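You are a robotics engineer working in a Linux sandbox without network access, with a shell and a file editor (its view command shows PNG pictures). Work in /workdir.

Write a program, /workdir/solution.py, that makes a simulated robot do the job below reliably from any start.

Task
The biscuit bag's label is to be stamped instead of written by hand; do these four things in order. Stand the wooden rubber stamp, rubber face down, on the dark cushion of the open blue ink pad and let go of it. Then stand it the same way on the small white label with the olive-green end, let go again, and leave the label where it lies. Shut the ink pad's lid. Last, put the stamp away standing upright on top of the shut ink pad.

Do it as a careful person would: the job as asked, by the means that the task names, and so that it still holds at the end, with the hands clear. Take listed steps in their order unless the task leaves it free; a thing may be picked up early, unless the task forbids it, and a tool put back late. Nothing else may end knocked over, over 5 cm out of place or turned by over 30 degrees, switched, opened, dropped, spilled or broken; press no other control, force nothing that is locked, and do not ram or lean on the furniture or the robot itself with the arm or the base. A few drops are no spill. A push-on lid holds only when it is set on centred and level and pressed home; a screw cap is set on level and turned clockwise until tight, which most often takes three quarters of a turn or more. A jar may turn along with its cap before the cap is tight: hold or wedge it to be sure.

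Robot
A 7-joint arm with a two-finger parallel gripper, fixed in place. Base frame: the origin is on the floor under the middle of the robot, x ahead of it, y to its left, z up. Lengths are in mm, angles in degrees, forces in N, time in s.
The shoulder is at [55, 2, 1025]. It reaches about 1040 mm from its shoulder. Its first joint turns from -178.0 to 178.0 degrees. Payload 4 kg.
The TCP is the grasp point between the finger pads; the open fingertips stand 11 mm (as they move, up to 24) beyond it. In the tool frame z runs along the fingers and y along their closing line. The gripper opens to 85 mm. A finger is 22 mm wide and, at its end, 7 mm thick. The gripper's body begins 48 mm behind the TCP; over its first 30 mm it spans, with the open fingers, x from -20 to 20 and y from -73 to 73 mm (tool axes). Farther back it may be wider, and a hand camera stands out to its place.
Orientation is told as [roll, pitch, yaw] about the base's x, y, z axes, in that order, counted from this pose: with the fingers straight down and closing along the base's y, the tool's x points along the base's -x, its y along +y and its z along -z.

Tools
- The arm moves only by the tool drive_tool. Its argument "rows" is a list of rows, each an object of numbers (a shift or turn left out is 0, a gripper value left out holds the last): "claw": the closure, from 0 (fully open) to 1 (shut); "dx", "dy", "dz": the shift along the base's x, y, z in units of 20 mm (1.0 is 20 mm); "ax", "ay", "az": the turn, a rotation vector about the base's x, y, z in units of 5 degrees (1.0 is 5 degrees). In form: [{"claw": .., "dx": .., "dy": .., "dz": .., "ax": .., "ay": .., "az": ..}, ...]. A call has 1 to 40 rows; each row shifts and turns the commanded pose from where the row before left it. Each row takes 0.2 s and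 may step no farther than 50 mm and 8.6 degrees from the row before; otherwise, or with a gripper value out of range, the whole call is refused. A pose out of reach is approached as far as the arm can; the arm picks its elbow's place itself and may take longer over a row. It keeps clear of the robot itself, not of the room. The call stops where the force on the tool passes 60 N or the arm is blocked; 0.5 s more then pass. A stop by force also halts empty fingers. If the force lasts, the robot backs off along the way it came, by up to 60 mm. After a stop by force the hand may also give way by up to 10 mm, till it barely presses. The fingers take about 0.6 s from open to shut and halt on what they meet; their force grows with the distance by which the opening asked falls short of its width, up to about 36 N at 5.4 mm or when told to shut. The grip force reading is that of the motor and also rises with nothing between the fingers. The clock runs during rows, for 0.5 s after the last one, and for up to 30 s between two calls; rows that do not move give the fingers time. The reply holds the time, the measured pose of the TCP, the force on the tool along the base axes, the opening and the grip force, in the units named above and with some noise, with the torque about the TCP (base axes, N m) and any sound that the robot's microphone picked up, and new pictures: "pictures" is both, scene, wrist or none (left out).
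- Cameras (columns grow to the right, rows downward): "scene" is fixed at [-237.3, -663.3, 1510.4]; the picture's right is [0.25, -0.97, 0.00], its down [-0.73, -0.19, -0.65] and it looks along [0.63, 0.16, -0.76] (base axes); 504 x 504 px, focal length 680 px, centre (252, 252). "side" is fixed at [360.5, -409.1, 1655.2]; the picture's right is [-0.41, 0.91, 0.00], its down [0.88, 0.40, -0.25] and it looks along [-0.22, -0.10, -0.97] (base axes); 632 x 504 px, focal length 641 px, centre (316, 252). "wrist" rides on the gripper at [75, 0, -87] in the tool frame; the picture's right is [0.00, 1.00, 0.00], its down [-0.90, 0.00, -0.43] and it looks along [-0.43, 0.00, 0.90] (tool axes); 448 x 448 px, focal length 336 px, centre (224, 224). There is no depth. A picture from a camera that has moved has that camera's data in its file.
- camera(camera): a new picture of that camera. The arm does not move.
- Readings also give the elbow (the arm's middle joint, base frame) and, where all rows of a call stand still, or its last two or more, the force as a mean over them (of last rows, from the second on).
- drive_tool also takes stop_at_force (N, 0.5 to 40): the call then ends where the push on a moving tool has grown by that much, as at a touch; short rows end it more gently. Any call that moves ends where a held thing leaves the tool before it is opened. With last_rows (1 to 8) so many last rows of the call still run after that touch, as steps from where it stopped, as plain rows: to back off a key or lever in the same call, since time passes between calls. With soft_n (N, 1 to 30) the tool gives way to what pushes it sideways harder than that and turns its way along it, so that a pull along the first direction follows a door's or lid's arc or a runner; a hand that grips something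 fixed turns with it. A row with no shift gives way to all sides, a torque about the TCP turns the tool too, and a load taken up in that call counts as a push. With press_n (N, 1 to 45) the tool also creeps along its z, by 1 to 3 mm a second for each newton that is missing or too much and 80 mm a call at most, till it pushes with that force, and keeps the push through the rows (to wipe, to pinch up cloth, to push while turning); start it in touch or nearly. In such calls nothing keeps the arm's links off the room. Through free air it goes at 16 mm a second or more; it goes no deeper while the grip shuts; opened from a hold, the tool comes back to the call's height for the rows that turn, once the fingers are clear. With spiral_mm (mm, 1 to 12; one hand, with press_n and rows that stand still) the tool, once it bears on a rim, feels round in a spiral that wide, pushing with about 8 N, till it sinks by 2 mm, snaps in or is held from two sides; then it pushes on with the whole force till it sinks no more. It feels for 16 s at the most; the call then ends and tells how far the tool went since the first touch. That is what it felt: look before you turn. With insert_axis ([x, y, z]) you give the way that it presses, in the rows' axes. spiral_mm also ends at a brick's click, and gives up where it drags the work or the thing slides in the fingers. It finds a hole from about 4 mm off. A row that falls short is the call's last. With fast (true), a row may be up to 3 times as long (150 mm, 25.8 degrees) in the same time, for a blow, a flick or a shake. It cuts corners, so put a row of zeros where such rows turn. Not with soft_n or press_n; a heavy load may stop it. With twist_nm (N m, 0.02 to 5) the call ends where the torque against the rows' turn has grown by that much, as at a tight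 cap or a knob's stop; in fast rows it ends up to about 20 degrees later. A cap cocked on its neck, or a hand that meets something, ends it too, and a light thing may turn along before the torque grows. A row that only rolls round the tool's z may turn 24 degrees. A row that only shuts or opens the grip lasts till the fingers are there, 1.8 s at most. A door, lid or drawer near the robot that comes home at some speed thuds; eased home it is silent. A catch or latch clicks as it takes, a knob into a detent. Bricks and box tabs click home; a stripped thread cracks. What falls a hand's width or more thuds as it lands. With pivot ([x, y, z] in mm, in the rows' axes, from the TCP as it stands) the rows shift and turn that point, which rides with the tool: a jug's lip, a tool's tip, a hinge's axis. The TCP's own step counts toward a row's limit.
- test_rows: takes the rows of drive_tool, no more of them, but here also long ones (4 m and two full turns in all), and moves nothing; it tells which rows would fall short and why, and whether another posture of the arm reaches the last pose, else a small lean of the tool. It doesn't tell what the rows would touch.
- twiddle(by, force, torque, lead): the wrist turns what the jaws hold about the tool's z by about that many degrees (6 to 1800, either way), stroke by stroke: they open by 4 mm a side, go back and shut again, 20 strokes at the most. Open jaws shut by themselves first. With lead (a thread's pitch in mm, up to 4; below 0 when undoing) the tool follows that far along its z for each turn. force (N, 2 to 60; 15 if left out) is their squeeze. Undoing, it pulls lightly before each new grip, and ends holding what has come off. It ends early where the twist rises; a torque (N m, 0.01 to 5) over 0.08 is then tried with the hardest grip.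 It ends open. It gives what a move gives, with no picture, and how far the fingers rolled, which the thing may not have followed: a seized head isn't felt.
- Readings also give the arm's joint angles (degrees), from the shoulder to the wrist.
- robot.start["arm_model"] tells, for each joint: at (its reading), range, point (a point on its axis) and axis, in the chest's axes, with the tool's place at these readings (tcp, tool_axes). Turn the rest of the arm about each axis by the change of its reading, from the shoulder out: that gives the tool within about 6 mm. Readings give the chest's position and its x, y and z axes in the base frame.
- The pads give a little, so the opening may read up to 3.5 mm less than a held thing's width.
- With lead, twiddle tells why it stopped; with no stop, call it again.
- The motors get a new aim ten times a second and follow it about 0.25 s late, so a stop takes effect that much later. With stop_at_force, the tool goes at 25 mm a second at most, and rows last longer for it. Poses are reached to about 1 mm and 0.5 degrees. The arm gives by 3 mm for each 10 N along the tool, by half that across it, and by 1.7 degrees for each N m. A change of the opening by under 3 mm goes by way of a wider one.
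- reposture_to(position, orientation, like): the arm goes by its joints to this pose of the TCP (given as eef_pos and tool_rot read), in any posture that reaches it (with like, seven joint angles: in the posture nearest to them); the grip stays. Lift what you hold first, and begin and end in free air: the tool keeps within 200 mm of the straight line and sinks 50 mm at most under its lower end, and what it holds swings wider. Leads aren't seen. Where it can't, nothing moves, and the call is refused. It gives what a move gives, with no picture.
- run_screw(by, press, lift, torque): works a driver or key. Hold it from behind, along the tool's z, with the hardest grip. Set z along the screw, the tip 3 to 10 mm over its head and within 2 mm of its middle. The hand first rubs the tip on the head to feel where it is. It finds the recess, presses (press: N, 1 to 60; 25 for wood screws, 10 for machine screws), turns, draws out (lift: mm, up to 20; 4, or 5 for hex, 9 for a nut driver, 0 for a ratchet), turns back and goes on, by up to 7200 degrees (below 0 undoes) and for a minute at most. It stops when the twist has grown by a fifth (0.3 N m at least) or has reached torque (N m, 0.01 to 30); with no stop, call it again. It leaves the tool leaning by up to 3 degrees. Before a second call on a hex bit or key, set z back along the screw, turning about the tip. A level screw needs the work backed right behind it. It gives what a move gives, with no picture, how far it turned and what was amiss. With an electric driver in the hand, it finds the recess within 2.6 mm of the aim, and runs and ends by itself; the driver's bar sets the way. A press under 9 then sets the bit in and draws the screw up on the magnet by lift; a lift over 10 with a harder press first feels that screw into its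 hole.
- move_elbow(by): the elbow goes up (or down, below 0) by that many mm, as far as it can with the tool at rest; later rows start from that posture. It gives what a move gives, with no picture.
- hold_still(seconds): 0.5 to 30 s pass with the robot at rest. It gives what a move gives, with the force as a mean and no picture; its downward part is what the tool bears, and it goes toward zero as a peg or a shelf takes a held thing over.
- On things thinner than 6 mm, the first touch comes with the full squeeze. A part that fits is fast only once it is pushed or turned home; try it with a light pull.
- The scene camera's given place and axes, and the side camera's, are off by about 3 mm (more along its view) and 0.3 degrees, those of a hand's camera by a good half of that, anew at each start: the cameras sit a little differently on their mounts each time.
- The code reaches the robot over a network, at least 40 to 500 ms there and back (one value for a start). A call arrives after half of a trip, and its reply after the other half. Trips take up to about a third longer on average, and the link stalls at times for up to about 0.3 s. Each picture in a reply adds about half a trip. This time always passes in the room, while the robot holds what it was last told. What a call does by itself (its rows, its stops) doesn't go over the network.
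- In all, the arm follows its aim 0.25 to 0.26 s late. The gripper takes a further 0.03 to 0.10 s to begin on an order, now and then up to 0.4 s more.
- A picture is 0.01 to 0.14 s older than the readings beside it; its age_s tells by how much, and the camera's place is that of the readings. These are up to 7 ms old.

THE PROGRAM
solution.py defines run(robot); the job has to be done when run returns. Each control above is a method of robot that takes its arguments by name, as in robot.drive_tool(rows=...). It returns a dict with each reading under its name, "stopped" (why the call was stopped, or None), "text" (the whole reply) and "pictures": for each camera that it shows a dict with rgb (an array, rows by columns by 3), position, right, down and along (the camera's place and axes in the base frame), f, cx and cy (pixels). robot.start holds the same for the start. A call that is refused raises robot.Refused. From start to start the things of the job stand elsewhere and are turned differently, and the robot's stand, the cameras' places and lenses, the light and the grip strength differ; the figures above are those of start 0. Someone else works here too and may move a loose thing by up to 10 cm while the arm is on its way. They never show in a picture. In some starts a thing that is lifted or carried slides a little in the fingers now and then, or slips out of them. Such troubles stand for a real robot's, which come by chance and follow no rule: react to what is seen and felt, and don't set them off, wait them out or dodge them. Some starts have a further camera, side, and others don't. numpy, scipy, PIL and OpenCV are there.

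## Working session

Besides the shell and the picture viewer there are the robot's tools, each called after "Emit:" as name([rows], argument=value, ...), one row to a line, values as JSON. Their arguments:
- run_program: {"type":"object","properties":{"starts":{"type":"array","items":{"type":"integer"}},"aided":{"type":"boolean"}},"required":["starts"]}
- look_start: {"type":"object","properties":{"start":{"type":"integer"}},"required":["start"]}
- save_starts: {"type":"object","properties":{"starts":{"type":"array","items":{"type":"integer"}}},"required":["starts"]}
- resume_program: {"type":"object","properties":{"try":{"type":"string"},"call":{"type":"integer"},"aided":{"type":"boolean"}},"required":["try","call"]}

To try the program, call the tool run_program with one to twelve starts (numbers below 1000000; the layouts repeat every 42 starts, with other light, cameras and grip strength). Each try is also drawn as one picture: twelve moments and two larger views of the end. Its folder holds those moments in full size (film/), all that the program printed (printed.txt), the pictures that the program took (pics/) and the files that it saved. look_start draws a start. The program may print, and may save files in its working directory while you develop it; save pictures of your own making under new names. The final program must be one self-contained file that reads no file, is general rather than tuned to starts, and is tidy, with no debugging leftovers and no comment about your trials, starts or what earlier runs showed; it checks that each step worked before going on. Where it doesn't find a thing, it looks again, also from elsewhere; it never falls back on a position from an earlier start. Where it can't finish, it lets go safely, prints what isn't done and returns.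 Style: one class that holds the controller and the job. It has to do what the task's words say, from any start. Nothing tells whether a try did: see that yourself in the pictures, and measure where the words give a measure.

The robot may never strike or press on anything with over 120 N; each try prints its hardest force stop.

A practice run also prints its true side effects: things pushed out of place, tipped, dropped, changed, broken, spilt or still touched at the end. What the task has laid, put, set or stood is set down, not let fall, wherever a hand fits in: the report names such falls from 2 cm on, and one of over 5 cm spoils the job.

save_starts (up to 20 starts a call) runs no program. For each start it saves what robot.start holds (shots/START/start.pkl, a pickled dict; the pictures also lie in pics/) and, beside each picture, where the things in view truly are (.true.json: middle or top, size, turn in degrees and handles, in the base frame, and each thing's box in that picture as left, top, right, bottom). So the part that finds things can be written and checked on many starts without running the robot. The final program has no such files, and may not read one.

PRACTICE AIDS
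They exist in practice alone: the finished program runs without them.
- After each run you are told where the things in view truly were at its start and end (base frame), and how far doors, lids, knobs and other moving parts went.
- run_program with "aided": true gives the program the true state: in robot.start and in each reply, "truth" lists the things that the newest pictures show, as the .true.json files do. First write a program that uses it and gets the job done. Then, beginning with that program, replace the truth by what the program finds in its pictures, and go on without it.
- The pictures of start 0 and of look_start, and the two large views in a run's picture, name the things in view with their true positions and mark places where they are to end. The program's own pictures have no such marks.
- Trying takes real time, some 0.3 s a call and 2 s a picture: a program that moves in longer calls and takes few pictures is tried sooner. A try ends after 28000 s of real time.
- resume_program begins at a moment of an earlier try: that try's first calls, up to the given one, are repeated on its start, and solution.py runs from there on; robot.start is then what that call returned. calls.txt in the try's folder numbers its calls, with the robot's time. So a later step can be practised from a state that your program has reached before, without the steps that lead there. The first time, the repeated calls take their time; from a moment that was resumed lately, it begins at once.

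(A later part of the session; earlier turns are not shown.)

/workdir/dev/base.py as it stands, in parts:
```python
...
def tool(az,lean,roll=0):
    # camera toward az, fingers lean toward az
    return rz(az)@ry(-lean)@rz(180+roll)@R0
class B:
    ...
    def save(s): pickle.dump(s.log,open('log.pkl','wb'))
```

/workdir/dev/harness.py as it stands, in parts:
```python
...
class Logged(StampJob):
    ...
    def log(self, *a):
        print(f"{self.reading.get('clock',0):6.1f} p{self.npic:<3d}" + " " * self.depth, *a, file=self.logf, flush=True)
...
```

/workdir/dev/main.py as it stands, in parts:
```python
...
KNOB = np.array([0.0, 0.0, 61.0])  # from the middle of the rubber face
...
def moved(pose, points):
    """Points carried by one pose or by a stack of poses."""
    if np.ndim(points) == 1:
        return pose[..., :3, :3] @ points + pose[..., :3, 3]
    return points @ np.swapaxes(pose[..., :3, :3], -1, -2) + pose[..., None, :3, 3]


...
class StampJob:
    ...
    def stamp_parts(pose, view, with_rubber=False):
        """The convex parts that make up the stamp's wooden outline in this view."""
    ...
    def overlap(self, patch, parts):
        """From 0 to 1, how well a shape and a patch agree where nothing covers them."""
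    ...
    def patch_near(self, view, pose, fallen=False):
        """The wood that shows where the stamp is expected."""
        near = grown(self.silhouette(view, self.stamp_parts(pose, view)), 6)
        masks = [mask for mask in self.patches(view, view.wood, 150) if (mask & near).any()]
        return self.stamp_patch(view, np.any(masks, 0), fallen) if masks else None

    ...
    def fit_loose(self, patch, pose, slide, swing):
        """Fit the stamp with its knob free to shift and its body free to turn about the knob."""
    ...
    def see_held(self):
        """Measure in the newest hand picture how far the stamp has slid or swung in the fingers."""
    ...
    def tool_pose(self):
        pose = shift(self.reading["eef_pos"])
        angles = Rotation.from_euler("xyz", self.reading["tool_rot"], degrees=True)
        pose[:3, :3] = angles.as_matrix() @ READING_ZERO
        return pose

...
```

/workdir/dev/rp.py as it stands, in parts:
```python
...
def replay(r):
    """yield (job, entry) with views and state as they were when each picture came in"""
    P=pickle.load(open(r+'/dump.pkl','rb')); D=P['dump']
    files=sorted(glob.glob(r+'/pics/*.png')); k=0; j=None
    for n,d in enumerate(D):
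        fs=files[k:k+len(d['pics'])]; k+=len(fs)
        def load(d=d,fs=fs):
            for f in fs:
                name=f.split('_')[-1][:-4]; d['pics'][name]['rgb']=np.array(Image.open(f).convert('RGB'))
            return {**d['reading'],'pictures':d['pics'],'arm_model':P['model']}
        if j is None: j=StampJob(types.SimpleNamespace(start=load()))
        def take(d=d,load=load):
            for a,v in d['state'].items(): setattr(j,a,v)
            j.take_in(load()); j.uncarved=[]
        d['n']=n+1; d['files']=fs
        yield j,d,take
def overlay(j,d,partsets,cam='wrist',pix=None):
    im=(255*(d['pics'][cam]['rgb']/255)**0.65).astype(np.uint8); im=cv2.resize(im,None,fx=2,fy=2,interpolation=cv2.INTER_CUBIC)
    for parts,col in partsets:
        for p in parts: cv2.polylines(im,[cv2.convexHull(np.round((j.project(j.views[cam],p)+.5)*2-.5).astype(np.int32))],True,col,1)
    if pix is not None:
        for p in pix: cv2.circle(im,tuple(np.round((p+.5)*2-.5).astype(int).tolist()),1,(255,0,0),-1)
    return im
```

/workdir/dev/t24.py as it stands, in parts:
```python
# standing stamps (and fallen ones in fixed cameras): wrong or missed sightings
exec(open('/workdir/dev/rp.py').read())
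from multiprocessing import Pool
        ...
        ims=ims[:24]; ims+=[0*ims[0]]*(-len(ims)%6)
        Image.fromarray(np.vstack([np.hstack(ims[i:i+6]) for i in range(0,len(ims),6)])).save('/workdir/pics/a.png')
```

Emit:
run_program(starts=[866,867,868,869,870,871,872,873], aided=true)

```text
start 866: the program ran to its end; ended at 198 s after 60 calls; force stops 0; side effects: none; picture: runs/031_start866/film.png
truly, at the start (base frame, mm): rubber stamp middle [400.0, -421.0, 789.0], turned -51.0 degrees; ink pad middle [455.0, -257.0, 757.0], turned 135.0 degrees; sticky label middle [489.0, -647.0, 752.0], turned -9.0 degrees; ink pad lid middle [414.0, -298.0, 788.0], turned to 115.1 degrees (shut 0.0, open 180.0); tongs middle [600.0, 175.0, 765.0], turned -84.0 degrees; kitchen scale tare button middle [743.0, -11.0, 769.0], slid to -0.0 (shut 0.0, open 2.0); pillow biscuit middle [713.0, 220.0, 759.0], turned 25.0 degrees; pillow biscuit middle [737.0, 219.0, 759.0], turned -7.0 degrees; pillow biscuit dish middle [735.0, 260.0, 764.0], turned -85.0 degrees; pillow biscuit middle [709.0, 295.0, 759.0], turned 30.0 degrees; kitchen scale middle [825.0, 50.0, 759.0], turned -86.0 degrees; pillow biscuit middle [732.0, 296.0, 759.0], turned -42.0 degrees
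truly, at the end (base frame, mm): rubber stamp middle [461.0, -254.0, 805.0], turned 126.0 degrees; ink pad middle [458.0, -255.0, 757.0], turned 135.0 degrees; sticky label middle [489.0, -647.0, 752.0], turned -9.0 degrees; ink pad lid middle [458.0, -255.0, 765.0], turned to -0.0 degrees (shut 0.0, open 180.0); blue marker pen middle [596.0, -578.0, 822.0], turned -57.0 degrees; mesh pen holder middle [570.0, -606.0, 796.0], turned -86.0 degrees; backing paper middle [489.0, -647.0, 750.0], turned -9.0 degrees; kitchen scale tare button middle [743.0, -11.0, 769.0], slid to -0.0 (shut 0.0, open 2.0)
truly, parts that move: ink pad lid turns from 0 (shut) to 180 (open) degrees: 115.1 at the start, -0 to 115.2 on the way, -0 at the end; kitchen scale tare button slides from 0 (shut) to 2 (open) mm: -0 at the start, -0 to -0 on the way, -0 at the end
Done: find the ink pad, the label and the stamp.
Done: stand the stamp on the cushion.
Done: stand the stamp on the label.
Done: shut the lid.
Done: stand the stamp on the shut ink pad.

start 867: the program ran to its end; ended at 248 s after 65 calls; force stops 0; side effects: none; picture: runs/031_start867/film.png
truly, at the start (base frame, mm): rubber stamp middle [146.0, -538.0, 789.0], turned 123.0 degrees; ink pad middle [289.0, -581.0, 757.0], turned 171.0 degrees; sticky label middle [161.0, -793.0, 752.0], turned 172.0 degrees; ink pad lid middle [280.0, -638.0, 788.0], turned to 115.1 degrees (shut 0.0, open 180.0); blue marker pen middle [258.0, -727.0, 822.0], turned -102.0 degrees; mesh pen holder middle [219.0, -728.0, 796.0], turned -131.0 degrees; blue marker cap middle [247.0, -738.0, 768.0], turned -102.0 degrees; backing paper middle [161.0, -793.0, 750.0], turned 172.0 degrees
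truly, at the end (base frame, mm): rubber stamp middle [290.0, -576.0, 805.0], turned 2.0 degrees; ink pad middle [289.0, -577.0, 757.0], turned 174.0 degrees; sticky label middle [159.0, -794.0, 752.0], turned 176.0 degrees; ink pad lid middle [289.0, -577.0, 765.0], turned to -0.0 degrees (shut 0.0, open 180.0); blue marker pen middle [258.0, -727.0, 822.0], turned -102.0 degrees; mesh pen holder middle [219.0, -728.0, 796.0], turned -131.0 degrees; blue marker cap middle [247.0, -738.0, 768.0], turned -102.0 degrees; backing paper middle [159.0, -794.0, 750.0], turned 176.0 degrees
truly, parts that move: ink pad lid turns from 0 (shut) to 180 (open) degrees: 115.1 at the start, -0 to 115.2 on the way, -0 at the end
Done: find the ink pad, the label and the stamp.
Done: stand the stamp on the cushion.
Done: stand the stamp on the label.
Done: shut the lid.
Done: stand the stamp on the shut ink pad.

start 868: the program ran to its end; ended at 200 s after 62 calls; force stops 0; side effects: none; picture: runs/031_start868/film.png
truly, at the start (base frame, mm): rubber stamp middle [412.0, -440.0, 789.0], turned -40.0 degrees; ink pad middle [709.0, -242.0, 757.0], turned 66.0 degrees; sticky label middle [575.0, -609.0, 752.0], turned 15.0 degrees; ink pad lid middle [657.0, -218.0, 788.0], turned to 115.1 degrees (shut 0.0, open 180.0)
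truly, at the end (base frame, mm): rubber stamp middle [714.0, -244.0, 805.0], turned -114.0 degrees; ink pad middle [715.0, -246.0, 757.0], turned 66.0 degrees; sticky label middle [575.0, -609.0, 752.0], turned 15.0 degrees; ink pad lid middle [715.0, -246.0, 765.0], turned to -0.0 degrees (shut 0.0, open 180.0); blue marker pen middle [696.0, -496.0, 822.0], turned -57.0 degrees; mesh pen holder middle [670.0, -523.0, 796.0], turned -86.0 degrees; blue marker cap middle [696.0, -511.0, 768.0], turned -57.0 degrees; kitchen scale tare button middle [843.0, -11.0, 769.0], slid to -0.0 (shut 0.0, open 2.0); backing paper middle [575.0, -609.0, 750.0], turned 15.0 degrees
truly, parts that move: ink pad lid turns from 0 (shut) to 180 (open) degrees: 115.1 at the start, -0 to 115.2 on the way, -0 at the end; kitchen scale tare button slides from 0 (shut) to 2 (open) mm: -0 at the start, -0 to -0 on the way, -0 at the end
Done: find the ink pad, the label and the stamp.
Done: stand the stamp on the cushion.
Done: stand the stamp on the label.
Done: shut the lid.
Done: stand the stamp on the shut ink pad.

start 869: the program ran to its end; ended at 215 s after 65 calls; force stops 0; side effects: none; picture: runs/031_start869/film.png
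truly, at the start (base frame, mm): rubber stamp middle [536.0, -329.0, 789.0], turned 19.0 degrees; ink pad middle [837.0, -298.0, 757.0], turned -33.0 degrees; sticky label middle [566.0, -447.0, 752.0], turned 124.0 degrees; ink pad lid middle [868.0, -249.0, 788.0], turned to 115.1 degrees (shut 0.0, open 180.0); tongs middle [700.0, 225.0, 765.0], turned -84.0 degrees; kitchen scale tare button middle [843.0, 39.0, 769.0], slid to -0.0 (shut 0.0, open 2.0)
truly, at the end (base frame, mm): rubber stamp middle [834.0, -303.0, 805.0], turned -42.0 degrees; ink pad middle [834.0, -304.0, 757.0], turned -30.0 degrees; sticky label middle [566.0, -447.0, 752.0], turned 124.0 degrees; ink pad lid middle [834.0, -304.0, 765.0], turned to -0.0 degrees (shut 0.0, open 180.0); blue marker pen middle [696.0, -452.0, 822.0], turned -57.0 degrees; blue marker cap middle [696.0, -467.0, 768.0], turned -57.0 degrees; mesh pen holder middle [670.0, -479.0, 796.0], turned -86.0 degrees; backing paper middle [566.0, -447.0, 750.0], turned 124.0 degrees; kitchen scale tare button middle [843.0, 39.0, 769.0], slid to -0.0 (shut 0.0, open 2.0)
truly, parts that move: ink pad lid turns from 0 (shut) to 180 (open) degrees: 115.1 at the start, -0 to 115.2 on the way, -0 at the end; kitchen scale tare button slides from 0 (shut) to 2 (open) mm: -0 at the start, -0 to -0 on the way, -0 at the end
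Done: find the ink pad, the label and the stamp.
Done: stand the stamp on the cushion.
Done: stand the stamp on the label.
Done: shut the lid.
Done: stand the stamp on the shut ink pad.

start 870: the program ran to its end; ended at 345 s after 104 calls; force stops 0; side effects: none; picture: runs/031_start870/film.png
truly, at the start (base frame, mm): rubber stamp middle [380.0, -397.0, 789.0], turned 20.0 degrees; ink pad middle [567.0, -242.0, 757.0], turned 120.0 degrees; sticky label middle [449.0, -566.0, 752.0], turned -174.0 degrees; ink pad lid middle [518.0, -271.0, 788.0], turned to 115.1 degrees (shut 0.0, open 180.0); tongs middle [600.0, 175.0, 765.0], turned -84.0 degrees; backing paper middle [449.0, -566.0, 750.0], turned -174.0 degrees; blue marker pen middle [596.0, -606.0, 822.0], turned -57.0 degrees; kitchen scale middle [825.0, 50.0, 759.0], turned -86.0 degrees
truly, at the end (base frame, mm): rubber stamp middle [582.0, -236.0, 805.0], turned 119.0 degrees; ink pad middle [581.0, -235.0, 757.0], turned 120.0 degrees; sticky label middle [440.0, -571.0, 752.0], turned -161.0 degrees; ink pad lid middle [581.0, -235.0, 765.0], turned to -0.0 degrees (shut 0.0, open 180.0); blue marker pen middle [596.0, -606.0, 822.0], turned -57.0 degrees; backing paper middle [440.0, -571.0, 750.0], turned -161.0 degrees; blue marker cap middle [596.0, -622.0, 768.0], turned -57.0 degrees; mesh pen holder middle [570.0, -634.0, 796.0], turned -86.0 degrees; kitchen scale middle [825.0, 50.0, 759.0], turned -86.0 degrees
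truly, parts that move: ink pad lid turns from 0 (shut) to 180 (open) degrees: 115.1 at the start, -0 to 115.2 on the way, -0 at the end; kitchen scale tare button slides from 0 (shut) to 2 (open) mm: -0 at the start, -0 to -0 on the way, -0 at the end
Done: find the ink pad, the label and the stamp.
Done: stand the stamp on the cushion.
Done: stand the stamp on the label.
Done: shut the lid.
The stamp has left the fingers.
Done: stand the stamp on the shut ink pad.

start 871: the program ran to its end; ended at 180 s after 60 calls; force stops 0; side effects: none; picture: runs/031_start871/film.png
truly, at the start (base frame, mm): rubber stamp middle [5.0, -622.0, 789.0], turned 149.0 degrees; ink pad middle [263.0, -661.0, 757.0], turned 11.0 degrees; sticky label middle [10.0, -793.0, 752.0], turned 36.0 degrees; ink pad lid middle [252.0, -604.0, 788.0], turned to 115.1 degrees (shut 0.0, open 180.0)
truly, at the end (base frame, mm): rubber stamp middle [262.0, -667.0, 805.0], turned -169.0 degrees; ink pad middle [263.0, -665.0, 757.0], turned 11.0 degrees; sticky label middle [10.0, -793.0, 752.0], turned 36.0 degrees; ink pad lid middle [263.0, -665.0, 765.0], turned to -0.0 degrees (shut 0.0, open 180.0); blue marker pen middle [87.0, -899.0, 822.0], turned -102.0 degrees; backing paper middle [10.0, -793.0, 750.0], turned 36.0 degrees; blue marker cap middle [75.0, -910.0, 768.0], turned -102.0 degrees; mesh pen holder middle [48.0, -899.0, 796.0], turned -131.0 degrees
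truly, parts that move: ink pad lid turns from 0 (shut) to 180 (open) degrees: 115.1 at the start, -0 to 115.2 on the way, -0 at the end
Done: find the ink pad, the label and the stamp.
Done: stand the stamp on the cushion.
Done: stand the stamp on the label.
Done: shut the lid.
Done: stand the stamp on the shut ink pad.

start 872: the program ran to its end; ended at 190 s after 60 calls; force stops 0; side effects: none; picture: runs/031_start872/film.png
truly, at the start (base frame, mm): rubber stamp middle [479.0, -426.0, 789.0], turned 51.0 degrees; ink pad middle [779.0, -371.0, 757.0], turned 8.0 degrees; sticky label middle [502.0, -685.0, 752.0], turned 100.0 degrees; ink pad lid middle [771.0, -314.0, 788.0], turned to 115.1 degrees (shut 0.0, open 180.0); kitchen scale tare button middle [793.0, -11.0, 769.0], slid to -0.0 (shut 0.0, open 2.0)
truly, at the end (base frame, mm): rubber stamp middle [780.0, -373.0, 805.0], turned -2.0 degrees; ink pad middle [781.0, -377.0, 757.0], turned 8.0 degrees; sticky label middle [502.0, -685.0, 752.0], turned 100.0 degrees; ink pad lid middle [781.0, -377.0, 765.0], turned to -0.0 degrees (shut 0.0, open 180.0); blue marker pen middle [646.0, -595.0, 822.0], turned -57.0 degrees; blue marker cap middle [646.0, -610.0, 768.0], turned -57.0 degrees; mesh pen holder middle [620.0, -622.0, 796.0], turned -86.0 degrees; kitchen scale tare button middle [793.0, -11.0, 769.0], slid to -0.0 (shut 0.0, open 2.0); backing paper middle [502.0, -685.0, 750.0], turned 100.0 degrees
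truly, parts that move: ink pad lid turns from 0 (shut) to 180 (open) degrees: 115.1 at the start, -0 to 115.2 on the way, -0 at the end; kitchen scale tare button slides from 0 (shut) to 2 (open) mm: -0 at the start, -0 to -0 on the way, -0 at the end
Done: find the ink pad, the label and the stamp.
Done: stand the stamp on the cushion.
Done: stand the stamp on the label.
Done: shut the lid.
Done: stand the stamp on the shut ink pad.

start 873: the program ran to its end; ended at 257 s after 87 calls; force stops 0; side effects: none; picture: runs/031_start873/film.png
truly, at the start (base frame, mm): rubber stamp middle [6.0, -537.0, 789.0], turned -60.0 degrees; ink pad middle [288.0, -419.0, 757.0], turned -177.0 degrees; sticky label middle [45.0, -717.0, 752.0], turned 39.0 degrees; ink pad lid middle [291.0, -477.0, 788.0], turned to 115.1 degrees (shut 0.0, open 180.0); backing paper middle [45.0, -717.0, 750.0], turned 39.0 degrees; blue marker pen middle [71.0, -843.0, 822.0], turned -102.0 degrees
truly, at the end (base frame, mm): rubber stamp middle [339.0, -381.0, 805.0], turned 138.0 degrees; ink pad middle [343.0, -384.0, 757.0], turned 167.0 degrees; sticky label middle [45.0, -717.0, 752.0], turned 39.0 degrees; ink pad lid middle [343.0, -384.0, 765.0], turned to -0.0 degrees (shut 0.0, open 180.0); tongs middle [619.0, -300.0, 765.0], turned -129.0 degrees; kitchen scale tare button middle [589.0, -533.0, 769.0], slid to -0.0 (shut 0.0, open 2.0)
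truly, parts that move: ink pad lid turns from 0 (shut) to 180 (open) degrees: 115.1 at the start, -0 to 115.3 on the way, -0 at the end; kitchen scale tare button slides from 0 (shut) to 2 (open) mm: -0 at the start, -0 to -0 on the way, -0 at the end
Done: find the ink pad, the label and the stamp.
Done: stand the stamp on the cushion.
Done: stand the stamp on the label.
Done: shut the lid.
Done: stand the stamp on the shut ink pad.
```

```bash
cd /workdir; python dev/brief.py runs/031_*; grep -h "!!! MOVED" runs/031_start87{0,3}/log.txt | cut -c1-130; python - <<'EOF'
import glob,re,numpy as np
for r in sorted(glob.glob('runs/031*/log.txt')):
    H=[eval(m) for m in re.findall(r'heights (\[[^\]]*\])',open(r).read())]
    a=np.concatenate(H); print(r[5:17],len(a),'rows >35:',(a>35).sum(),'>45:',(a>45).sum(),[max(h) for h in H])
EOF
```

```text
031_start866 lr |cus |lab lid:pressed |lid
031_start867 lr lr |cus |lab lid:pressed |lid
031_start868 lr |cus |lab lid:pressed |lid
031_start869 lr |cus |lab lid:pressed mend |lid
031_start870 lr |cus |lab lid:pressed |lid setF setF placeF MOVED:sticky label MOVED:backing pape |lid SLIP placeF |lid
031_start871 lr |cus |lab lid:pressed |lid
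031_start872 lr |cus |lab lid:pressed |lid
031_start873 lr |cus |lab lid:broken lid:pressed |lid setF setF
 134.1 p30   !!! MOVED ink pad [567.0, -242.0, 757.0] -> [575.0, -237.0, 757.0] 
 134.1 p30   !!! MOVED ink pad lid [518.0, -271.0, 788.0] -> [530.0, -263.0, 792.0] 104.3
 136.6 p33   !!! MOVED ink pad [575.0, -237.0, 757.0] -> [581.0, -235.0, 757.0] 
 136.6 p33   !!! MOVED ink pad lid [530.0, -263.0, 792.0] -> [581.0, -235.0, 765.0] -0.0
 254.9 p49     !!! MOVED sticky label [449.0, -566.0, 753.0] -> [441.0, -571.0, 752.0] 
 254.9 p49     !!! MOVED backing paper [449.0, -566.0, 751.0] -> [441.0, -571.0, 750.0] 
 138.9 p30   !!! MOVED ink pad [288.0, -419.0, 757.0] -> [343.0, -386.0, 757.0] 
 167.4 p40   !!! MOVED ink pad lid [330.0, -442.0, 788.0] -> [332.0, -433.0, 793.0] 100.5
 170.2 p43   !!! MOVED ink pad lid [332.0, -433.0, 793.0] -> [343.0, -384.0, 765.0] -0.0
031_start866 111 rows >35: 18 >45: 9 [49, 48, 46, 35, 50, 49]
031_start867 133 rows >35: 25 >45: 10 [44, 34, 50, 35, 50, 50, 50]
031_start868 112 rows >35: 22 >45: 11 [64, 64, 38, 34, 50, 34]
031_start869 105 rows >35: 19 >45: 9 [49, 47, 39, 33, 50, 51]
031_start870 262 rows >35: 83 >45: 26 [63, 47, 51, 34, 50, 33, 26, 38, 24, 51, 52, 22, 49, 46, 34]
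031_start871 87 rows >35: 23 >45: 13 [49, 49, 51, 34, 50, 49]
031_start872 111 rows >35: 15 >45: 9 [49, 51, 39, 33, 50, 48]
031_start873 128 rows >35: 22 >45: 8 [49, 49, 39, 34, 50, 55, 28, 38]
```

```bash
cd /workdir; sed -n '/>transfer lid/,$p' runs/031_start870/log.txt | grep -v "loose\|  spot\|heights" | cut -c1-215 | sed 's/ j=\[[^]]*\]//' | head -75; echo; sed -n '/>transfer lid/,$p' runs/031_start873/log.txt | grep -v "loose\|  spot\|heights" | cut -c1-215 | sed 's/ j=\[[^]]*\]//' | sed -n 14,50p
```

```text
 152.8 p36  >transfer lid
 152.8 p36   >plan_transfer lid
 152.8 p36   <plan_transfer {'attitude': [[-0.34, 0.94, 0.0], [0.24, 0.09, -0.97]], 'depth': array([1.]), 'hold': array([ 0.,  0., 61.]), 'width': 31.0, 'fallen': False, 'skew': np.int64(0)} 1.8s
 152.8 p36   >pick
 160.1 p37    drive n=19 op=58.0  -> [ 435.6 -566.9  866.1] z[ 0.24  0.1  -0.97] roll -97 off 1.0/0.6 w=58.6 g=0.0 F=[-1.2, -0.2, -0.4] 
 160.1 p37    see stamp True [ 453.8 -565.4  746.8] yaw 4.9 tilt 6.5 ERR [ 8.   1.8 -5.4] -1.1 truetilt 4 
 164.1 p38    drive n=11 op=None {'stop_at_force': 6} -> [ 460.8 -562.8  809.6] z[ 0.24  0.1  -0.97] roll -99 off 1.6/0.6 w=58.6 g=0.1 F=[-0.4, 1.0, -0.3] 
 164.1 p38    see stamp True [ 454.1 -565.2  746.9] yaw 4.1 tilt 5.0 ERR [ 7.4  1.5 -5.2] -1.9 truetilt 4 
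 166.4 p38    drive n=1 op=None {'stop_at_force': 6} -> [ 459.2 -564.6  808.7] z[ 0.24  0.1  -0.97] roll -99 off 1.5/0.6 w=58.6 g=0.0 F=[-0.2, 0.9, -0.7] 
 167.9 p38    drive n=2 op=38.0  -> [ 459.2 -564.6  808.8] z[ 0.24  0.1  -0.97] roll -99 off 1.6/0.6 w=38.3 g=0.0 F=[-0.5, 0.7, 0.1] 
 169.3 p38    drive n=2 op=0  -> [ 459.2 -564.6  808.9] z[ 0.24  0.1  -0.97] roll -99 off 1.7/0.6 w=30.7 g=38.8 F=[0.5, 1.3, -0.4] 
 171.1 p39    drive n=5 op=None  -> [ 459.3 -564.3  833.4] z[ 0.24  0.1  -0.97] roll -99 off 2.3/0.6 w=30.7 g=38.9 F=[0.3, 0.2, -0.6] 
 171.1 p39    held True [ 450.9 -567.   777. ] yaw 6.3 tilt 7.2 ERR [ 4.6  1.5 -0.3] 0.3 truetilt 4 knob [ 0.1  0.1 -4.3]
 171.1 p39   <pick True 4.5s
 171.1 p39   >place lid 0
 181.7 p40    drive n=28 op=None  -> [ 551.6 -248.3  855.1] z[-0.26  0.26 -0.93] roll -17 off 1.7/0.4 w=30.3 g=39.1 F=[0.5, 0.1, -0.7] 
 181.7 p40    held True [ 548.9 -253.9  798. ] yaw 118.7 tilt 6.5 ERR [-1.5  3.5 -1.2] -1.3 truetilt 9 knob [ 1.8 -0.9 -4.5]
 181.7 p40    see pad True [ 580.9 -232.1  746.1] yaw 119.8 tilt 0.0 ERR [-0.1  2.9 -3.9] -0.2 truetilt 0 lid 7
 184.9 p41    drive n=6 op=None  -> [ 577.3 -229.3  843.9] z[-0.18  0.31 -0.93] roll -15 off 1.6/0.4 w=30.3 g=39.1 F=[0.4, 0.6, -0.9] 
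 184.9 p41    held True [ 582.2 -235.9  792.1] yaw 122.4 tilt 5.3 ERR [0.7 2.7 3.9] 1.4 truetilt 3 knob [ 1.4 -4.1 -9.7]
 184.9 p41    see pad True [ 588.1 -242.6  746.1] yaw 119.9 tilt 0.0 ERR [ 7.1 -7.6 -3.9] -0.1 truetilt 0 lid 24
 191.7 p42    drive n=5 op=None  -> [ 582.1 -240.4  839.5] z[-0.16  0.4  -0.9 ] roll -14 off 1.9/0.3 w=30.8 g=37.8 F=[-0.2, 0.0, -0.4] 
 191.7 p42    held True [ 584.6 -244.5  786.9] yaw 119.7 tilt 3.7 ERR [1.3 3.3 2.8] -0.3 truetilt 6 knob [ 0.9 -4.4 -8.8]
 191.7 p42    see pad True [ 579.9 -230.8  746.1] yaw -60.1 tilt 0.0 ERR [-1.1  4.2 -3.9] -0.1 truetilt 0 lid 7
 204.7 p43    drive n=41 op=None  -> [ 585.3 -232.2  839. ] z[ 0.12 -0.44 -0.89] roll 145 off 1.0/0.6 w=30.8 g=37.8 F=[0.3, -0.1, -0.9] 
 204.7 p43    held True [ 583.1 -229.4  787.3] yaw -60.0 tilt 1.7 ERR [ 1.7 -3.5  3.3] -0.0 truetilt 6 knob [-1.2 -3.4 -9.1]
 204.7 p43    see pad True [ 583.6 -240.9  746.1] yaw -60.0 tilt 0.0 ERR [ 2.6 -5.9 -3.9] -0.0 truetilt 0 lid 18
 209.7 p44    drive n=4 op=None  -> [ 586.2 -241.7  837.7] z[ 0.12 -0.45 -0.88] roll 146 off 0.6/0.6 w=30.8 g=37.6 F=[-1.2, -0.3, -0.4] 
 209.7 p44    held True [ 583.5 -239.9  785.8] yaw -59.8 tilt 0.6 ERR [ 1.4 -3.3  3.8] 0.2 truetilt 6 knob [-0.9 -3.4 -8.9]
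 209.7 p44    see pad True [ 583.3 -240.8  746.1] yaw -59.8 tilt 0.0 ERR [ 2.3 -5.8 -3.9] 0.2 truetilt 0 lid 17
 209.7 p44    >set_down
 215.0 p44     drive n=17 op=None {'stop_at_force': 4} -> [ 587.3 -242.3  824.7] z[ 0.12 -0.45 -0.88] roll 146 off 29.2/0.6 w=30.8 g=37.6 F=[0.3, 0.6, -0.1] STOP in row 8: the force
 216.4 p45     drive n=3 op=None  -> [ 585.3 -241.1  837.8] z[ 0.12 -0.46 -0.88] roll 146 off 1.3/0.3 w=30.8 g=37.7 F=[-0.1, -0.5, -0.4] 
 216.4 p45    <set_down False 0.1s
 216.4 p45    held True [ 582.2 -238.6  785.7] yaw -59.7 tilt 0.9 ERR [ 1.2 -3.2  3.7] 0.3 truetilt 6 knob [-0.7 -3.4 -8.9]
 216.4 p45    see pad True [ 583.4 -240.8  746.2] yaw -59.9 tilt 0.0 ERR [ 2.4 -5.8 -3.8] 0.1 truetilt 0 lid 18
 223.5 p46    drive n=11 op=None  -> [ 585.2 -242.4  838.5] z[-0.14 -0.47 -0.87] roll 114 off 1.5/0.1 w=30.8 g=38.1 F=[-0.7, -0.6, -0.6] 
 223.5 p46    held True [ 583.7 -239.3  786.4] yaw -90.0 tilt 0.3 ERR [-0.4 -3.1  3.4] 0.0 truetilt 7 knob [-0.4 -3.1 -9.1]
 223.5 p46    see pad True [ 581.3 -240.7  746.2] yaw -59.9 tilt 0.0 ERR [ 0.3 -5.7 -3.8] 0.1 truetilt 0 lid 3
 223.5 p46    >set_down
 229.0 p46     drive n=17 op=None {'stop_at_force': 4} -> [ 584.4 -243.2  825.2] z[-0.14 -0.47 -0.87] roll 114 off 29.5/0.4 w=30.8 g=37.5 F=[-0.1, 0.3, 0.0] STOP in row 7: the force o
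 230.4 p47     drive n=3 op=None  -> [ 582.7 -243.7  837.6] z[-0.14 -0.47 -0.87] roll 114 off 0.4/0.3 w=30.8 g=37.5 F=[0.0, 0.3, -0.7] 
 230.4 p47    <set_down False 0.1s
 230.4 p47    held True [ 580.8 -239.6  785.5] yaw -89.8 tilt 0.5 ERR [-0.  -3.   3.5] 0.2 truetilt 6 knob [-0.2 -3.2 -9.2]
 230.4 p47    see pad True [ 581.8 -240.6  746.2] yaw -60.1 tilt 0.0 ERR [ 0.8 -5.6 -3.8] -0.1 truetilt 0 lid 4
 230.4 p47   <place False 28.1s
 230.4 p47   >put_down
 247.1 p48    drive n=49 op=None  -> [ 452.1 -557.4  822.9] z[ 0.39  0.22 -0.9 ] roll -53 off 1.3/0.2 w=30.8 g=38.0 F=[0.2, -0.2, -0.7] 
 247.1 p48    held True [ 450.7 -562.4  768.9] yaw 45.9 tilt 1.7 ERR [4.6 2.4 1.9] -0.1 truetilt 3 knob [ 0.5 -3.5 -7.1]
 250.2 p49    drive n=6 op=None  -> [ 452.  -558.1  824.3] z[ 0.39  0.14 -0.91] roll -64 off 0.4/0.3 w=30.8 g=37.2 F=[0.0, 0.6, 0.0] 
 250.2 p49    held True [ 448.6 -563.5  770.7] yaw 36.2 tilt 3.3 ERR [4.5 1.8 1.6] 0.2 truetilt 1 knob [ 0.2 -3.4 -7.3]
 250.2 p49    >set_down
 254.9 p49     drive n=17 op=None {'stop_at_force': 4} -> [ 452.1 -558.8  808.5] z[ 0.39  0.14 -0.91] roll -64 off 26.6/0.6 w=30.8 g=38.3 F=[0.3, 0.7, 1.7] STOP in row 10: the force
 254.9 p49     !!! MOVED sticky label [449.0, -566.0, 753.0] -> [441.0, -571.0, 752.0] 
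 254.9 p49     !!! MOVED backing paper [449.0, -566.0, 751.0] -> [441.0, -571.0, 750.0] 
 256.3 p49     drive n=2 op=58.0  -> [ 451.5 -558.1  808.7] z[ 0.39  0.14 -0.91] roll -64 off 0.9/0.0 w=58.1 g=0.2 F=[0.2, 0.4, -0.1] 
 258.1 p50     drive n=5 op=None  -> [ 427.1 -567.3  863.4] z[ 0.39  0.14 -0.91] roll -61 off 1.4/0.4 w=58.1 g=0.1 F=[1.0, 0.7, 0.2] 
 258.1 p50    <set_down True 0.1s
 258.1 p50   >find stamp
 266.4 p53    drive n=15 op=85.0  -> [ 459.5 -508.5  914.8] z[-0.07 -0.4  -0.91] roll -58 off 0.6/0.3 w=85.2 g=0.0 F=[-0.3, 0.0, -0.3] 
 266.4 p53    see stamp True [ 447.6 -561.9  746.3] yaw 35.4 tilt 3.1 ERR [ 2.6  1.  -5.7] -0.6 truetilt 3 
 266.4 p53   >find pad
 272.9 p56    drive n=16 op=85.0  -> [ 562.5 -181.6  913.8] z[ 0.14 -0.39 -0.91] roll -63 off 1.0/0.3 w=85.2 g=0.0 F=[-0.5, 0.1, -0.1] 
 272.9 p56    see pad True [ 583.  -233.9  746.2] yaw -60.2 tilt 0.0 ERR [ 2.   1.1 -3.8] -0.2 truetilt 0 lid 2
 272.9 p56  <transfer False 46.3s
 272.9 p56  >transfer lid
 272.9 p56   >plan_transfer lid
 272.9 p56   <plan_transfer {'attitude': [[-1.0, 0.0, 0.0], [-0.0, -0.21, -0.98]], 'depth': array([1.]), 'hold': array([ 0.,  0., 61.]), 'width': 31.0, 'fallen': False, 'skew': np.int64(180)} 2.2s
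 272.9 p56   >pick
 280.1 p57    drive n=18 op=58.0  -> [ 450.5 -548.4  867.8] z[-0.01 -0.21 -0.98] roll -39 off 1.1/0.5 w=58.2 g=0.1 F=[0.1, 0.1, 0.0] 
 280.1 p57    see stamp True [ 447.6 -561.3  746.5] yaw 34.9 tilt 4.4 ERR [ 2.5  3.1 -5.6] -1.1 truetilt 3 
 283.7 p58    drive n=10 op=None {'stop_at_force': 6} -> [ 451.2 -557.4  808.2] z[-0.01 -0.21 -0.98] roll -39 off 0.7/0.6 w=58.2 g=0.1 F=[-0.7, -0.4, 0.5] 
 283.7 p58    see stamp True [ 446.9 -560.2  746.8] yaw 35.7 tilt 4.7 ERR [ 2.   4.1 -5.4] -0.3 truetilt 3 
 285.0 p58    drive n=1 op=None {'stop_at_force': 6} -> [ 450.6 -556.7  808.6] z[-0.01 -0.21 -0.98] roll -39 off 1.2/0.6 w=58.2 g=0.1 F=[-0.5, 0.5, -0.4] 
 286.9 p58    drive n=2 op=38.0  -> [ 450.4 -557.1  808.8] z[-0.   -0.21 -0.98] roll -39 off 1.2/0.2 w=38.0 g=0.1 F=[0.3, -0.7, -0.3] 

 206.4 p49   <pick True 1.7s
 206.4 p49   >place lid 350
 216.4 p50    drive n=32 op=None  -> [ 310.9 -429.1  859.3] z[ 0.26 -0.1  -0.96] roll 57 off 1.7/0.3 w=31.0 g=39.5 F=[0.6, 0.7, -0.3] 
 216.4 p50    held True [ 315.6 -429.6  808.8] yaw 158.4 tilt 5.7 ERR [3.7 3.7 9.6] -0.6 truetilt 2 knob [11.3 -4.1 -7.7]
 216.4 p50    see pad True [ 344.  -381.8  749.6] yaw 166.6 tilt 0.0 ERR [ 1.   2.2 -0.4] -0.4 truetilt 0 lid 1
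 219.9 p51    drive n=7 op=None  -> [ 336.4 -385.6  838.8] z[ 0.33 -0.05 -0.94] roll 52 off 2.0/0.3 w=31.0 g=40.3 F=[0.6, 0.4, -1.1] 
 219.9 p51    held True [ 345.9 -383.5  785.4] yaw 157.3 tilt 2.6 ERR [2.3 1.8 6.3] 0.3 truetilt 5 knob [ 8.7 -2.6 -4.8]
 219.9 p51    see pad False  
 219.9 p51    >has_moved pad
 219.9 p53    <has_moved False 0.3s
 219.9 p53    >set_down
 224.7 p53     drive n=16 op=None {'stop_at_force': 4} -> [ 336.4 -384.6  828.5] z[ 0.32 -0.06 -0.94] roll 51 off 27.6/2.1 w=31.0 g=40.1 F=[-0.8, 0.8, -0.7] STOP in row 7: the force
 226.2 p54     drive n=3 op=None  -> [ 335.7 -382.4  842.4] z[ 0.28 -0.07 -0.96] roll 49 off 1.2/0.6 w=31.0 g=40.4 F=[0.1, 0.1, -0.6] 
 226.2 p54    <set_down False 0.1s
 226.2 p54    held True [ 342.3 -380.7  793.4] yaw 155.9 tilt 1.5 ERR [ 3.2  2.  11.4] -0.1 truetilt 2 knob [10.7 -2.9 -9.3]
 226.2 p54    see pad False  
 226.2 p54    >has_moved pad
 226.2 p56    <has_moved False 0.2s
 233.3 p57    drive n=8 op=None  -> [ 336.9 -385.4  837.7] z[ 0.3   0.03 -0.95] roll 72 off 0.6/0.7 w=31.0 g=39.8 F=[-1.1, 0.7, -0.7] 
 233.3 p57    held True [ 343.6 -382.7  789.1] yaw 176.5 tilt 3.3 ERR [ 3.1  3.9 11. ] 0.5 truetilt 2 knob [13.  -3.8 -8.8]
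 233.3 p57    see pad False  
 233.3 p57    >has_moved pad
 233.3 p59    <has_moved False 0.3s
 233.3 p59    >set_down
 237.9 p59     drive n=18 op=None {'stop_at_force': 4} -> [ 337.  -386.2  827.9] z[ 0.31  0.04 -0.95] roll 72 off 32.7/2.7 w=31.0 g=39.7 F=[-0.3, 0.4, 1.2] STOP in row 6: the force
 239.2 p60     drive n=2 op=None  -> [ 335.1 -386.1  837. ] z[ 0.34  0.07 -0.94] roll 74 off 0.6/0.3 w=31.0 g=39.0 F=[0.3, -0.6, 0.4] 
 239.2 p60    <set_down False 0.1s
 239.2 p60    held True [ 343.6 -380.6  788.6] yaw 177.0 tilt 0.5 ERR [ 2.8  3.1 11.6] 0.0 truetilt 5 knob [13.2 -4.1 -8.5]
 239.2 p60    see pad False  
 239.2 p60    >has_moved pad
 239.2 p62    <has_moved False 0.3s
 245.6 p63    drive n=12 op=None  -> [ 334.5 -378.6  837.7] z[ 0.31 -0.17 -0.94] roll 28 off 1.5/0.5 w=31.0 g=39.9 F=[-1.1, -0.7, -0.7] 
 245.6 p63    held True [ 344.9 -379.6  783. ] yaw 137.0 tilt 4.3 ERR [2.  1.3 4.9] -0.0 truetilt 6 knob [ 7.4 -2.2 -3.7]
 245.6 p63    see pad False  
 245.6 p63    >has_moved pad
 245.6 p65    <has_moved False 0.3s
 245.6 p65    >set_down
```

```bash
cd /workdir; python - <<'EOF'
import glob,re,numpy as np
T=[];H=[]
for r in sorted(glob.glob('runs/0[123]*/log.txt')):
    s=open(r).read()
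    m=re.search(r'see pad True \[\s*\S+\s+\S+\s+([\d.]+)\s*\]',s)
    if m and int(r[5:8])>=15: T.append((r[14:-8],float(m.group(1))-750))
    if int(r[5:8]) in (25,31):
        e=np.array([list(map(float,x.split())) for x in re.findall(r'held True .*? ERR \[([^\]]*)\]',s)])
        print(r[5:17],'table %.1f'%T[-1][1],'held |xy| max %.1f'%np.hypot(e[:,0],e[:,1]).max(),'z',np.round(e[:,2]).astype(int).tolist()[:16])
t=np.array(list(dict(T).values())); print(len(t),t.mean(),t.std(),np.sort(t).round(1))
EOF
```

```text
025_start840 table 1.0 held |xy| max 6.2 z [2, 1, 2, 1, 1, 2, 10, 12, 13, 12, 9, 11, 14, 11, 10, 10]
025_start841 table -3.8 held |xy| max 1.5 z [-3, -3, -2, -3, -3, -4, -4, -3, -2]
025_start842 table 2.3 held |xy| max 5.5 z [2, 2, 3, 3, 2, 2, 2]
025_start843 table 0.4 held |xy| max 2.4 z [3, 4, 4, 2, 1, 1, -1, -1, 0]
025_start844 table 0.8 held |xy| max 1.7 z [2, 2, 2, 2, 1, 2, 0, 1, 0]
025_start845 table 0.6 held |xy| max 2.9 z [1, 2, 2, 2, 3, 2, 0, 0, 1]
025_start846 table 2.4 held |xy| max 1.8 z [2, 3, 3, 3, 3, 2, 2, 2, 2]
025_start847 table -1.7 held |xy| max 2.1 z [-1, 0, 1, 0, -1, -2, -2, 0, 0]
025_start848 table -0.4 held |xy| max 1.8 z [2, 4, 4, 1, 2, 2, -1, 0, 0]
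025_start849 table 2.8 held |xy| max 2.1 z [2, 1, 1, 3, 2, 2, 2, 1, 2]
025_start850 table 1.6 held |xy| max 1.5 z [2]
025_start851 table 1.4 held |xy| max 3.4 z [2, 3, 3, 2, 1, 0, 3, 7, 8]
031_start866 table -2.1 held |xy| max 6.1 z [-2, -1, -1, 0, 1, 2, -1, -1, -1]
031_start867 table -0.4 held |xy| max 4.8 z [0, 0, 1, 1, 1, 2, 0, 2, 3]
031_start868 table -3.8 held |xy| max 2.7 z [-3, -2, -1, -3, -4, -4, -4, -4, -1]
031_start869 table -6.2 held |xy| max 3.8 z [-6, -5, -5, -4, -6, -6, -6, -5, -4]
031_start870 table -4.0 held |xy| max 5.2 z [-2, -3, -4, -2, -2, -1, 0, -1, 4, 3, 3, 4, 4, 3, 4, 2]
031_start871 table -1.1 held |xy| max 1.8 z [-1, -1, 0, -1, -1, -1, -1, 0, 0]
031_start872 table -2.1 held |xy| max 2.2 z [-1, -1, 0, 1, 0, 0, -1, -3, 0]
031_start873 table -0.4 held |xy| max 5.2 z [1, 2, 2, 1, 0, 1, 2, 10, 6, 11, 11, 12, 5]
48 -0.6499999999999986 2.0851658607090817 [-6.2 -5.6 -4.9 -4.  -3.8 -3.8 -2.9 -2.8 -2.5 -2.3 -2.1 -2.1 -1.8 -1.7
 -1.6 -1.4 -1.1 -0.9 -0.7 -0.6 -0.4 -0.4 -0.4 -0.4 -0.3 -0.3  0.1  0.1
  0.3  0.3  0.4  0.5  0.6  0.6  0.7  0.8  0.8  0.9  1.   1.   1.1  1.4
  1.6  1.6  2.3  2.4  2.5  2.8]
```

```bash
cd /workdir; cat > dev/t25.py <<'EOF'
exec(open('/workdir/dev/rp.py').read())
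ims=[]
for run,ns in [a.split(':') for a in sys.argv[1:]]:
    ns=list(map(int,ns.split(',')))
    for j,d,take in replay(run):
        if d['n'] in ns:
            take(); j.grasp=SimpleNamespace(fallen=False); v=j.views['wrist']; tool=j.tool_pose()
            p=j.patch_near(v,tool@j.held); g=tool@j.gripped
            s0=j.fit_loose(p,g,(1.5,1.5,2),(3,3,3)); j.see_held()
            print(d['n'],'gripped',np.round(moved(j.gripped,KNOB),1),'tight',round(s0[0],2),np.round(moved(np.linalg.inv(tool)@s0[1],KNOB),1),'final',np.round(moved(j.held,KNOB),1),round(j.overlap(p,j.stamp_parts(tool@j.held,v)),2),'true',np.round(moved(np.linalg.inv(tool),np.array(d['truth']['rubber stamp']['handles'][0],float)),1))
            im=overlay(j,d,[(j.stamp_parts(g,v),(255,255,0)),(j.stamp_parts(tool@j.held,v),(0,255,0))],pix=p.pixels); ims.append(im[150:790:,200:700])
Image.fromarray(np.hstack(ims)).resize((400*len(ims),512)).save('/workdir/pics/a.png')
EOF
python dev/t25.py runs/031_start873:49,50,54 runs/031_start870:41
```

```text
49 gripped [0.4 0.  1.7] tight 0.96 [ 2.8  1.4 -1.2] final [ 2.8  1.4 -1.2] 0.96 true [4.  0.7 0.4]
50 gripped [ 2.8  0.  -1.2] tight 0.88 [ 4.6  2.  -5.5] final [11.3 -4.1 -7.7] 0.96 true [4.2 0.2 0.5]
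54 gripped [ 2.8  0.  -1.2] tight 0.87 [ 5.  2. -6.] final [10.7 -2.9 -9.3] 0.9 true [ 4.3 -0.4  0.7]
41 gripped [ 0.1  0.  -4.3] tight 0.9 [ 1.4 -4.1 -9.7] final [ 1.4 -4.1 -9.7] 0.9 true [ 6.4  0.2 -7.9]
```

View /workdir/pics/a.png

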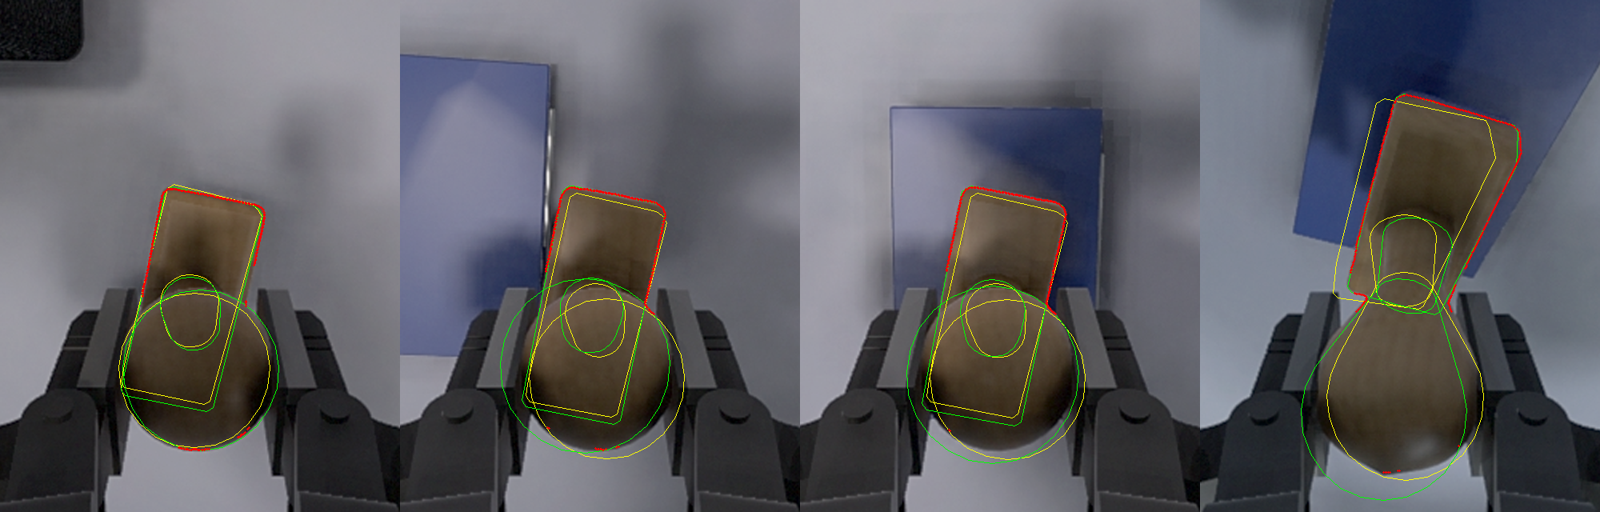

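```bash
cd /workdir; cat > dev/t26.py <<'EOF'
# cache of held-stamp sequences
exec(open('/workdir/dev/rp.py').read())
import copy
S=[]
for run in sys.argv[1:]:
    if not os.path.exists(run+'/dump.pkl'): continue
    P=pickle.load(open(run+'/dump.pkl','rb')); seq=None
    if not any(d['truth'] for d in P['dump']): continue
    for j,d,take in replay(run):
        st=d['state']
        if st['held'] is None: seq=None; continue
        if 'wrist' not in d['pics'] or 'rubber stamp' not in d['fresh'] or abs(d['reading']['width']-31)>4: continue
        take(); t=d['truth']['rubber stamp']
        if seq is None:
            seq=dict(name=f"{run[5:8]}_{run.split('start')[1]}_{d['n']}",model=P['model'],frames=[],ok=(j.tool_pose()@st['held'])[2,2]>0.9)
            if seq['ok']: S.append(seq)
        d['knob']=moved(np.linalg.inv(j.tool_pose()),np.array(t['handles'][0],float)); d['mid']=moved(np.linalg.inv(j.tool_pose()),np.array(t['centre'],float)); d['up']=j.tool_pose()[2,:3]
        seq['frames'].append(copy.deepcopy(d))
print(len(S),sum(len(s['frames']) for s in S)); pickle.dump(S,open('/workdir/dev/held.pkl','wb'))
for s in S:
    K=np.array([d['knob'] for d in s['frames']]); M=np.array([d['mid'] for d in s['frames']])
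    if np.abs(K-K[0]).max()>2.2 or np.abs(M-M[0]).max()>3: print(s['name'],'knob',np.round(K[:7]).astype(int).tolist(),'dmid',np.round(M[-1]-M[0]).astype(int),'up',np.round(s['frames'][0]['up'],1))
K0=np.array([s['frames'][0]['knob'] for s in S]); G=np.array([moved(s['frames'][0]['state']['gripped'],KNOB) for s in S]); print('true-first minus gripped',(K0-G).mean(0).round(1),(K0-G).std(0).round(1),np.abs(K0-G).max(0).round(1))
EOF
python dev/t26.py runs/01[3-9]_* runs/02[0-5]_* runs/031_* 2>&1 | tail -30 | cut -c1-220
```

```text
Traceback (most recent call last):
  File "/workdir/dev/t26.py", line 9, in <module>
    for j,d,take in replay(run):
                    ~~~~~~^^^^^
  File "<string>", line 15, in replay
  File "<string>", line 137, in __init__
  File "<string>", line 216, in take_in
  File "<string>", line 221, in make_view
AttributeError: 'NoneType' object has no attribute 'astype'
```

```bash
cd /workdir; for r in runs/0*; do echo -n "${r:5:3} "; [ -f $r/dump.pkl ] && [ -n "$(ls $r/pics 2>/dev/null)" ] && echo ok || echo no; done | sort | uniq -c | awk '{printf "%s:%s%s ",$2,$1,$3}'; echo; python dev/t26.py $(for r in runs/01[3-9]_* runs/02[0-5]_* runs/031_*; do [ -n "$(ls $r/pics 2>/dev/null)" ] && grep -q "Done: find" $r/printed.txt && echo $r; done) 2>&1 | tail -30 | cut -c1-220
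```

```text
004:1no 005:1no 006:1no 007:1no 008:4no 009:8no 010:10no 011:6no 012:3no 013:4no 014:10no 015:10no 016:3no 017:3no 018:4no 019:1no 020:1no 021:1ok 022:3ok 023:1ok 024:1no 025:12ok 026:8ok 027:8ok 028:2ok 029:4ok 030:1no 031:8ok 
Traceback (most recent call last):
  File "/workdir/dev/t26.py", line 9, in <module>
    for j,d,take in replay(run):
                    ~~~~~~^^^^^
  File "<string>", line 15, in replay
  File "<string>", line 137, in __init__
  File "<string>", line 216, in take_in
  File "<string>", line 221, in make_view
AttributeError: 'NoneType' object has no attribute 'astype'
```

```bash
cd /workdir; python dev/t26.py runs/02[56789]_* runs/031_* 2>&1 | tail -30 | cut -c1-220
```

```text
127 339
026_854_37 knob [[3, -1, 2], [15, 0, 24], [16, 0, 24]] dmid [12 -1 22] up [-0.5 -0.  -0.9]
031_869_10 knob [[2, -1, -4], [2, 0, -3], [0, 0, -4]] dmid [-2  0 -1] up [ 0.5 -0.2 -0.8]
031_870_39 knob [[7, 0, -5], [6, -1, -7], [6, 0, -8], [6, -1, -9], [6, 0, -8], [7, 0, -8], [6, -1, -8]] dmid [ 1  4 -3] up [-0.3  0.  -1. ]
031_872_39 knob [[2, 0, -1], [2, 1, -1], [2, 1, -1]] dmid [ 0 -3 -1] up [ 0.5  0.  -0.8]
true-first minus gripped [ 2.5  0.  -0.5] [1.8 0.6 2.1] [9.1 1.9 6.8]
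```

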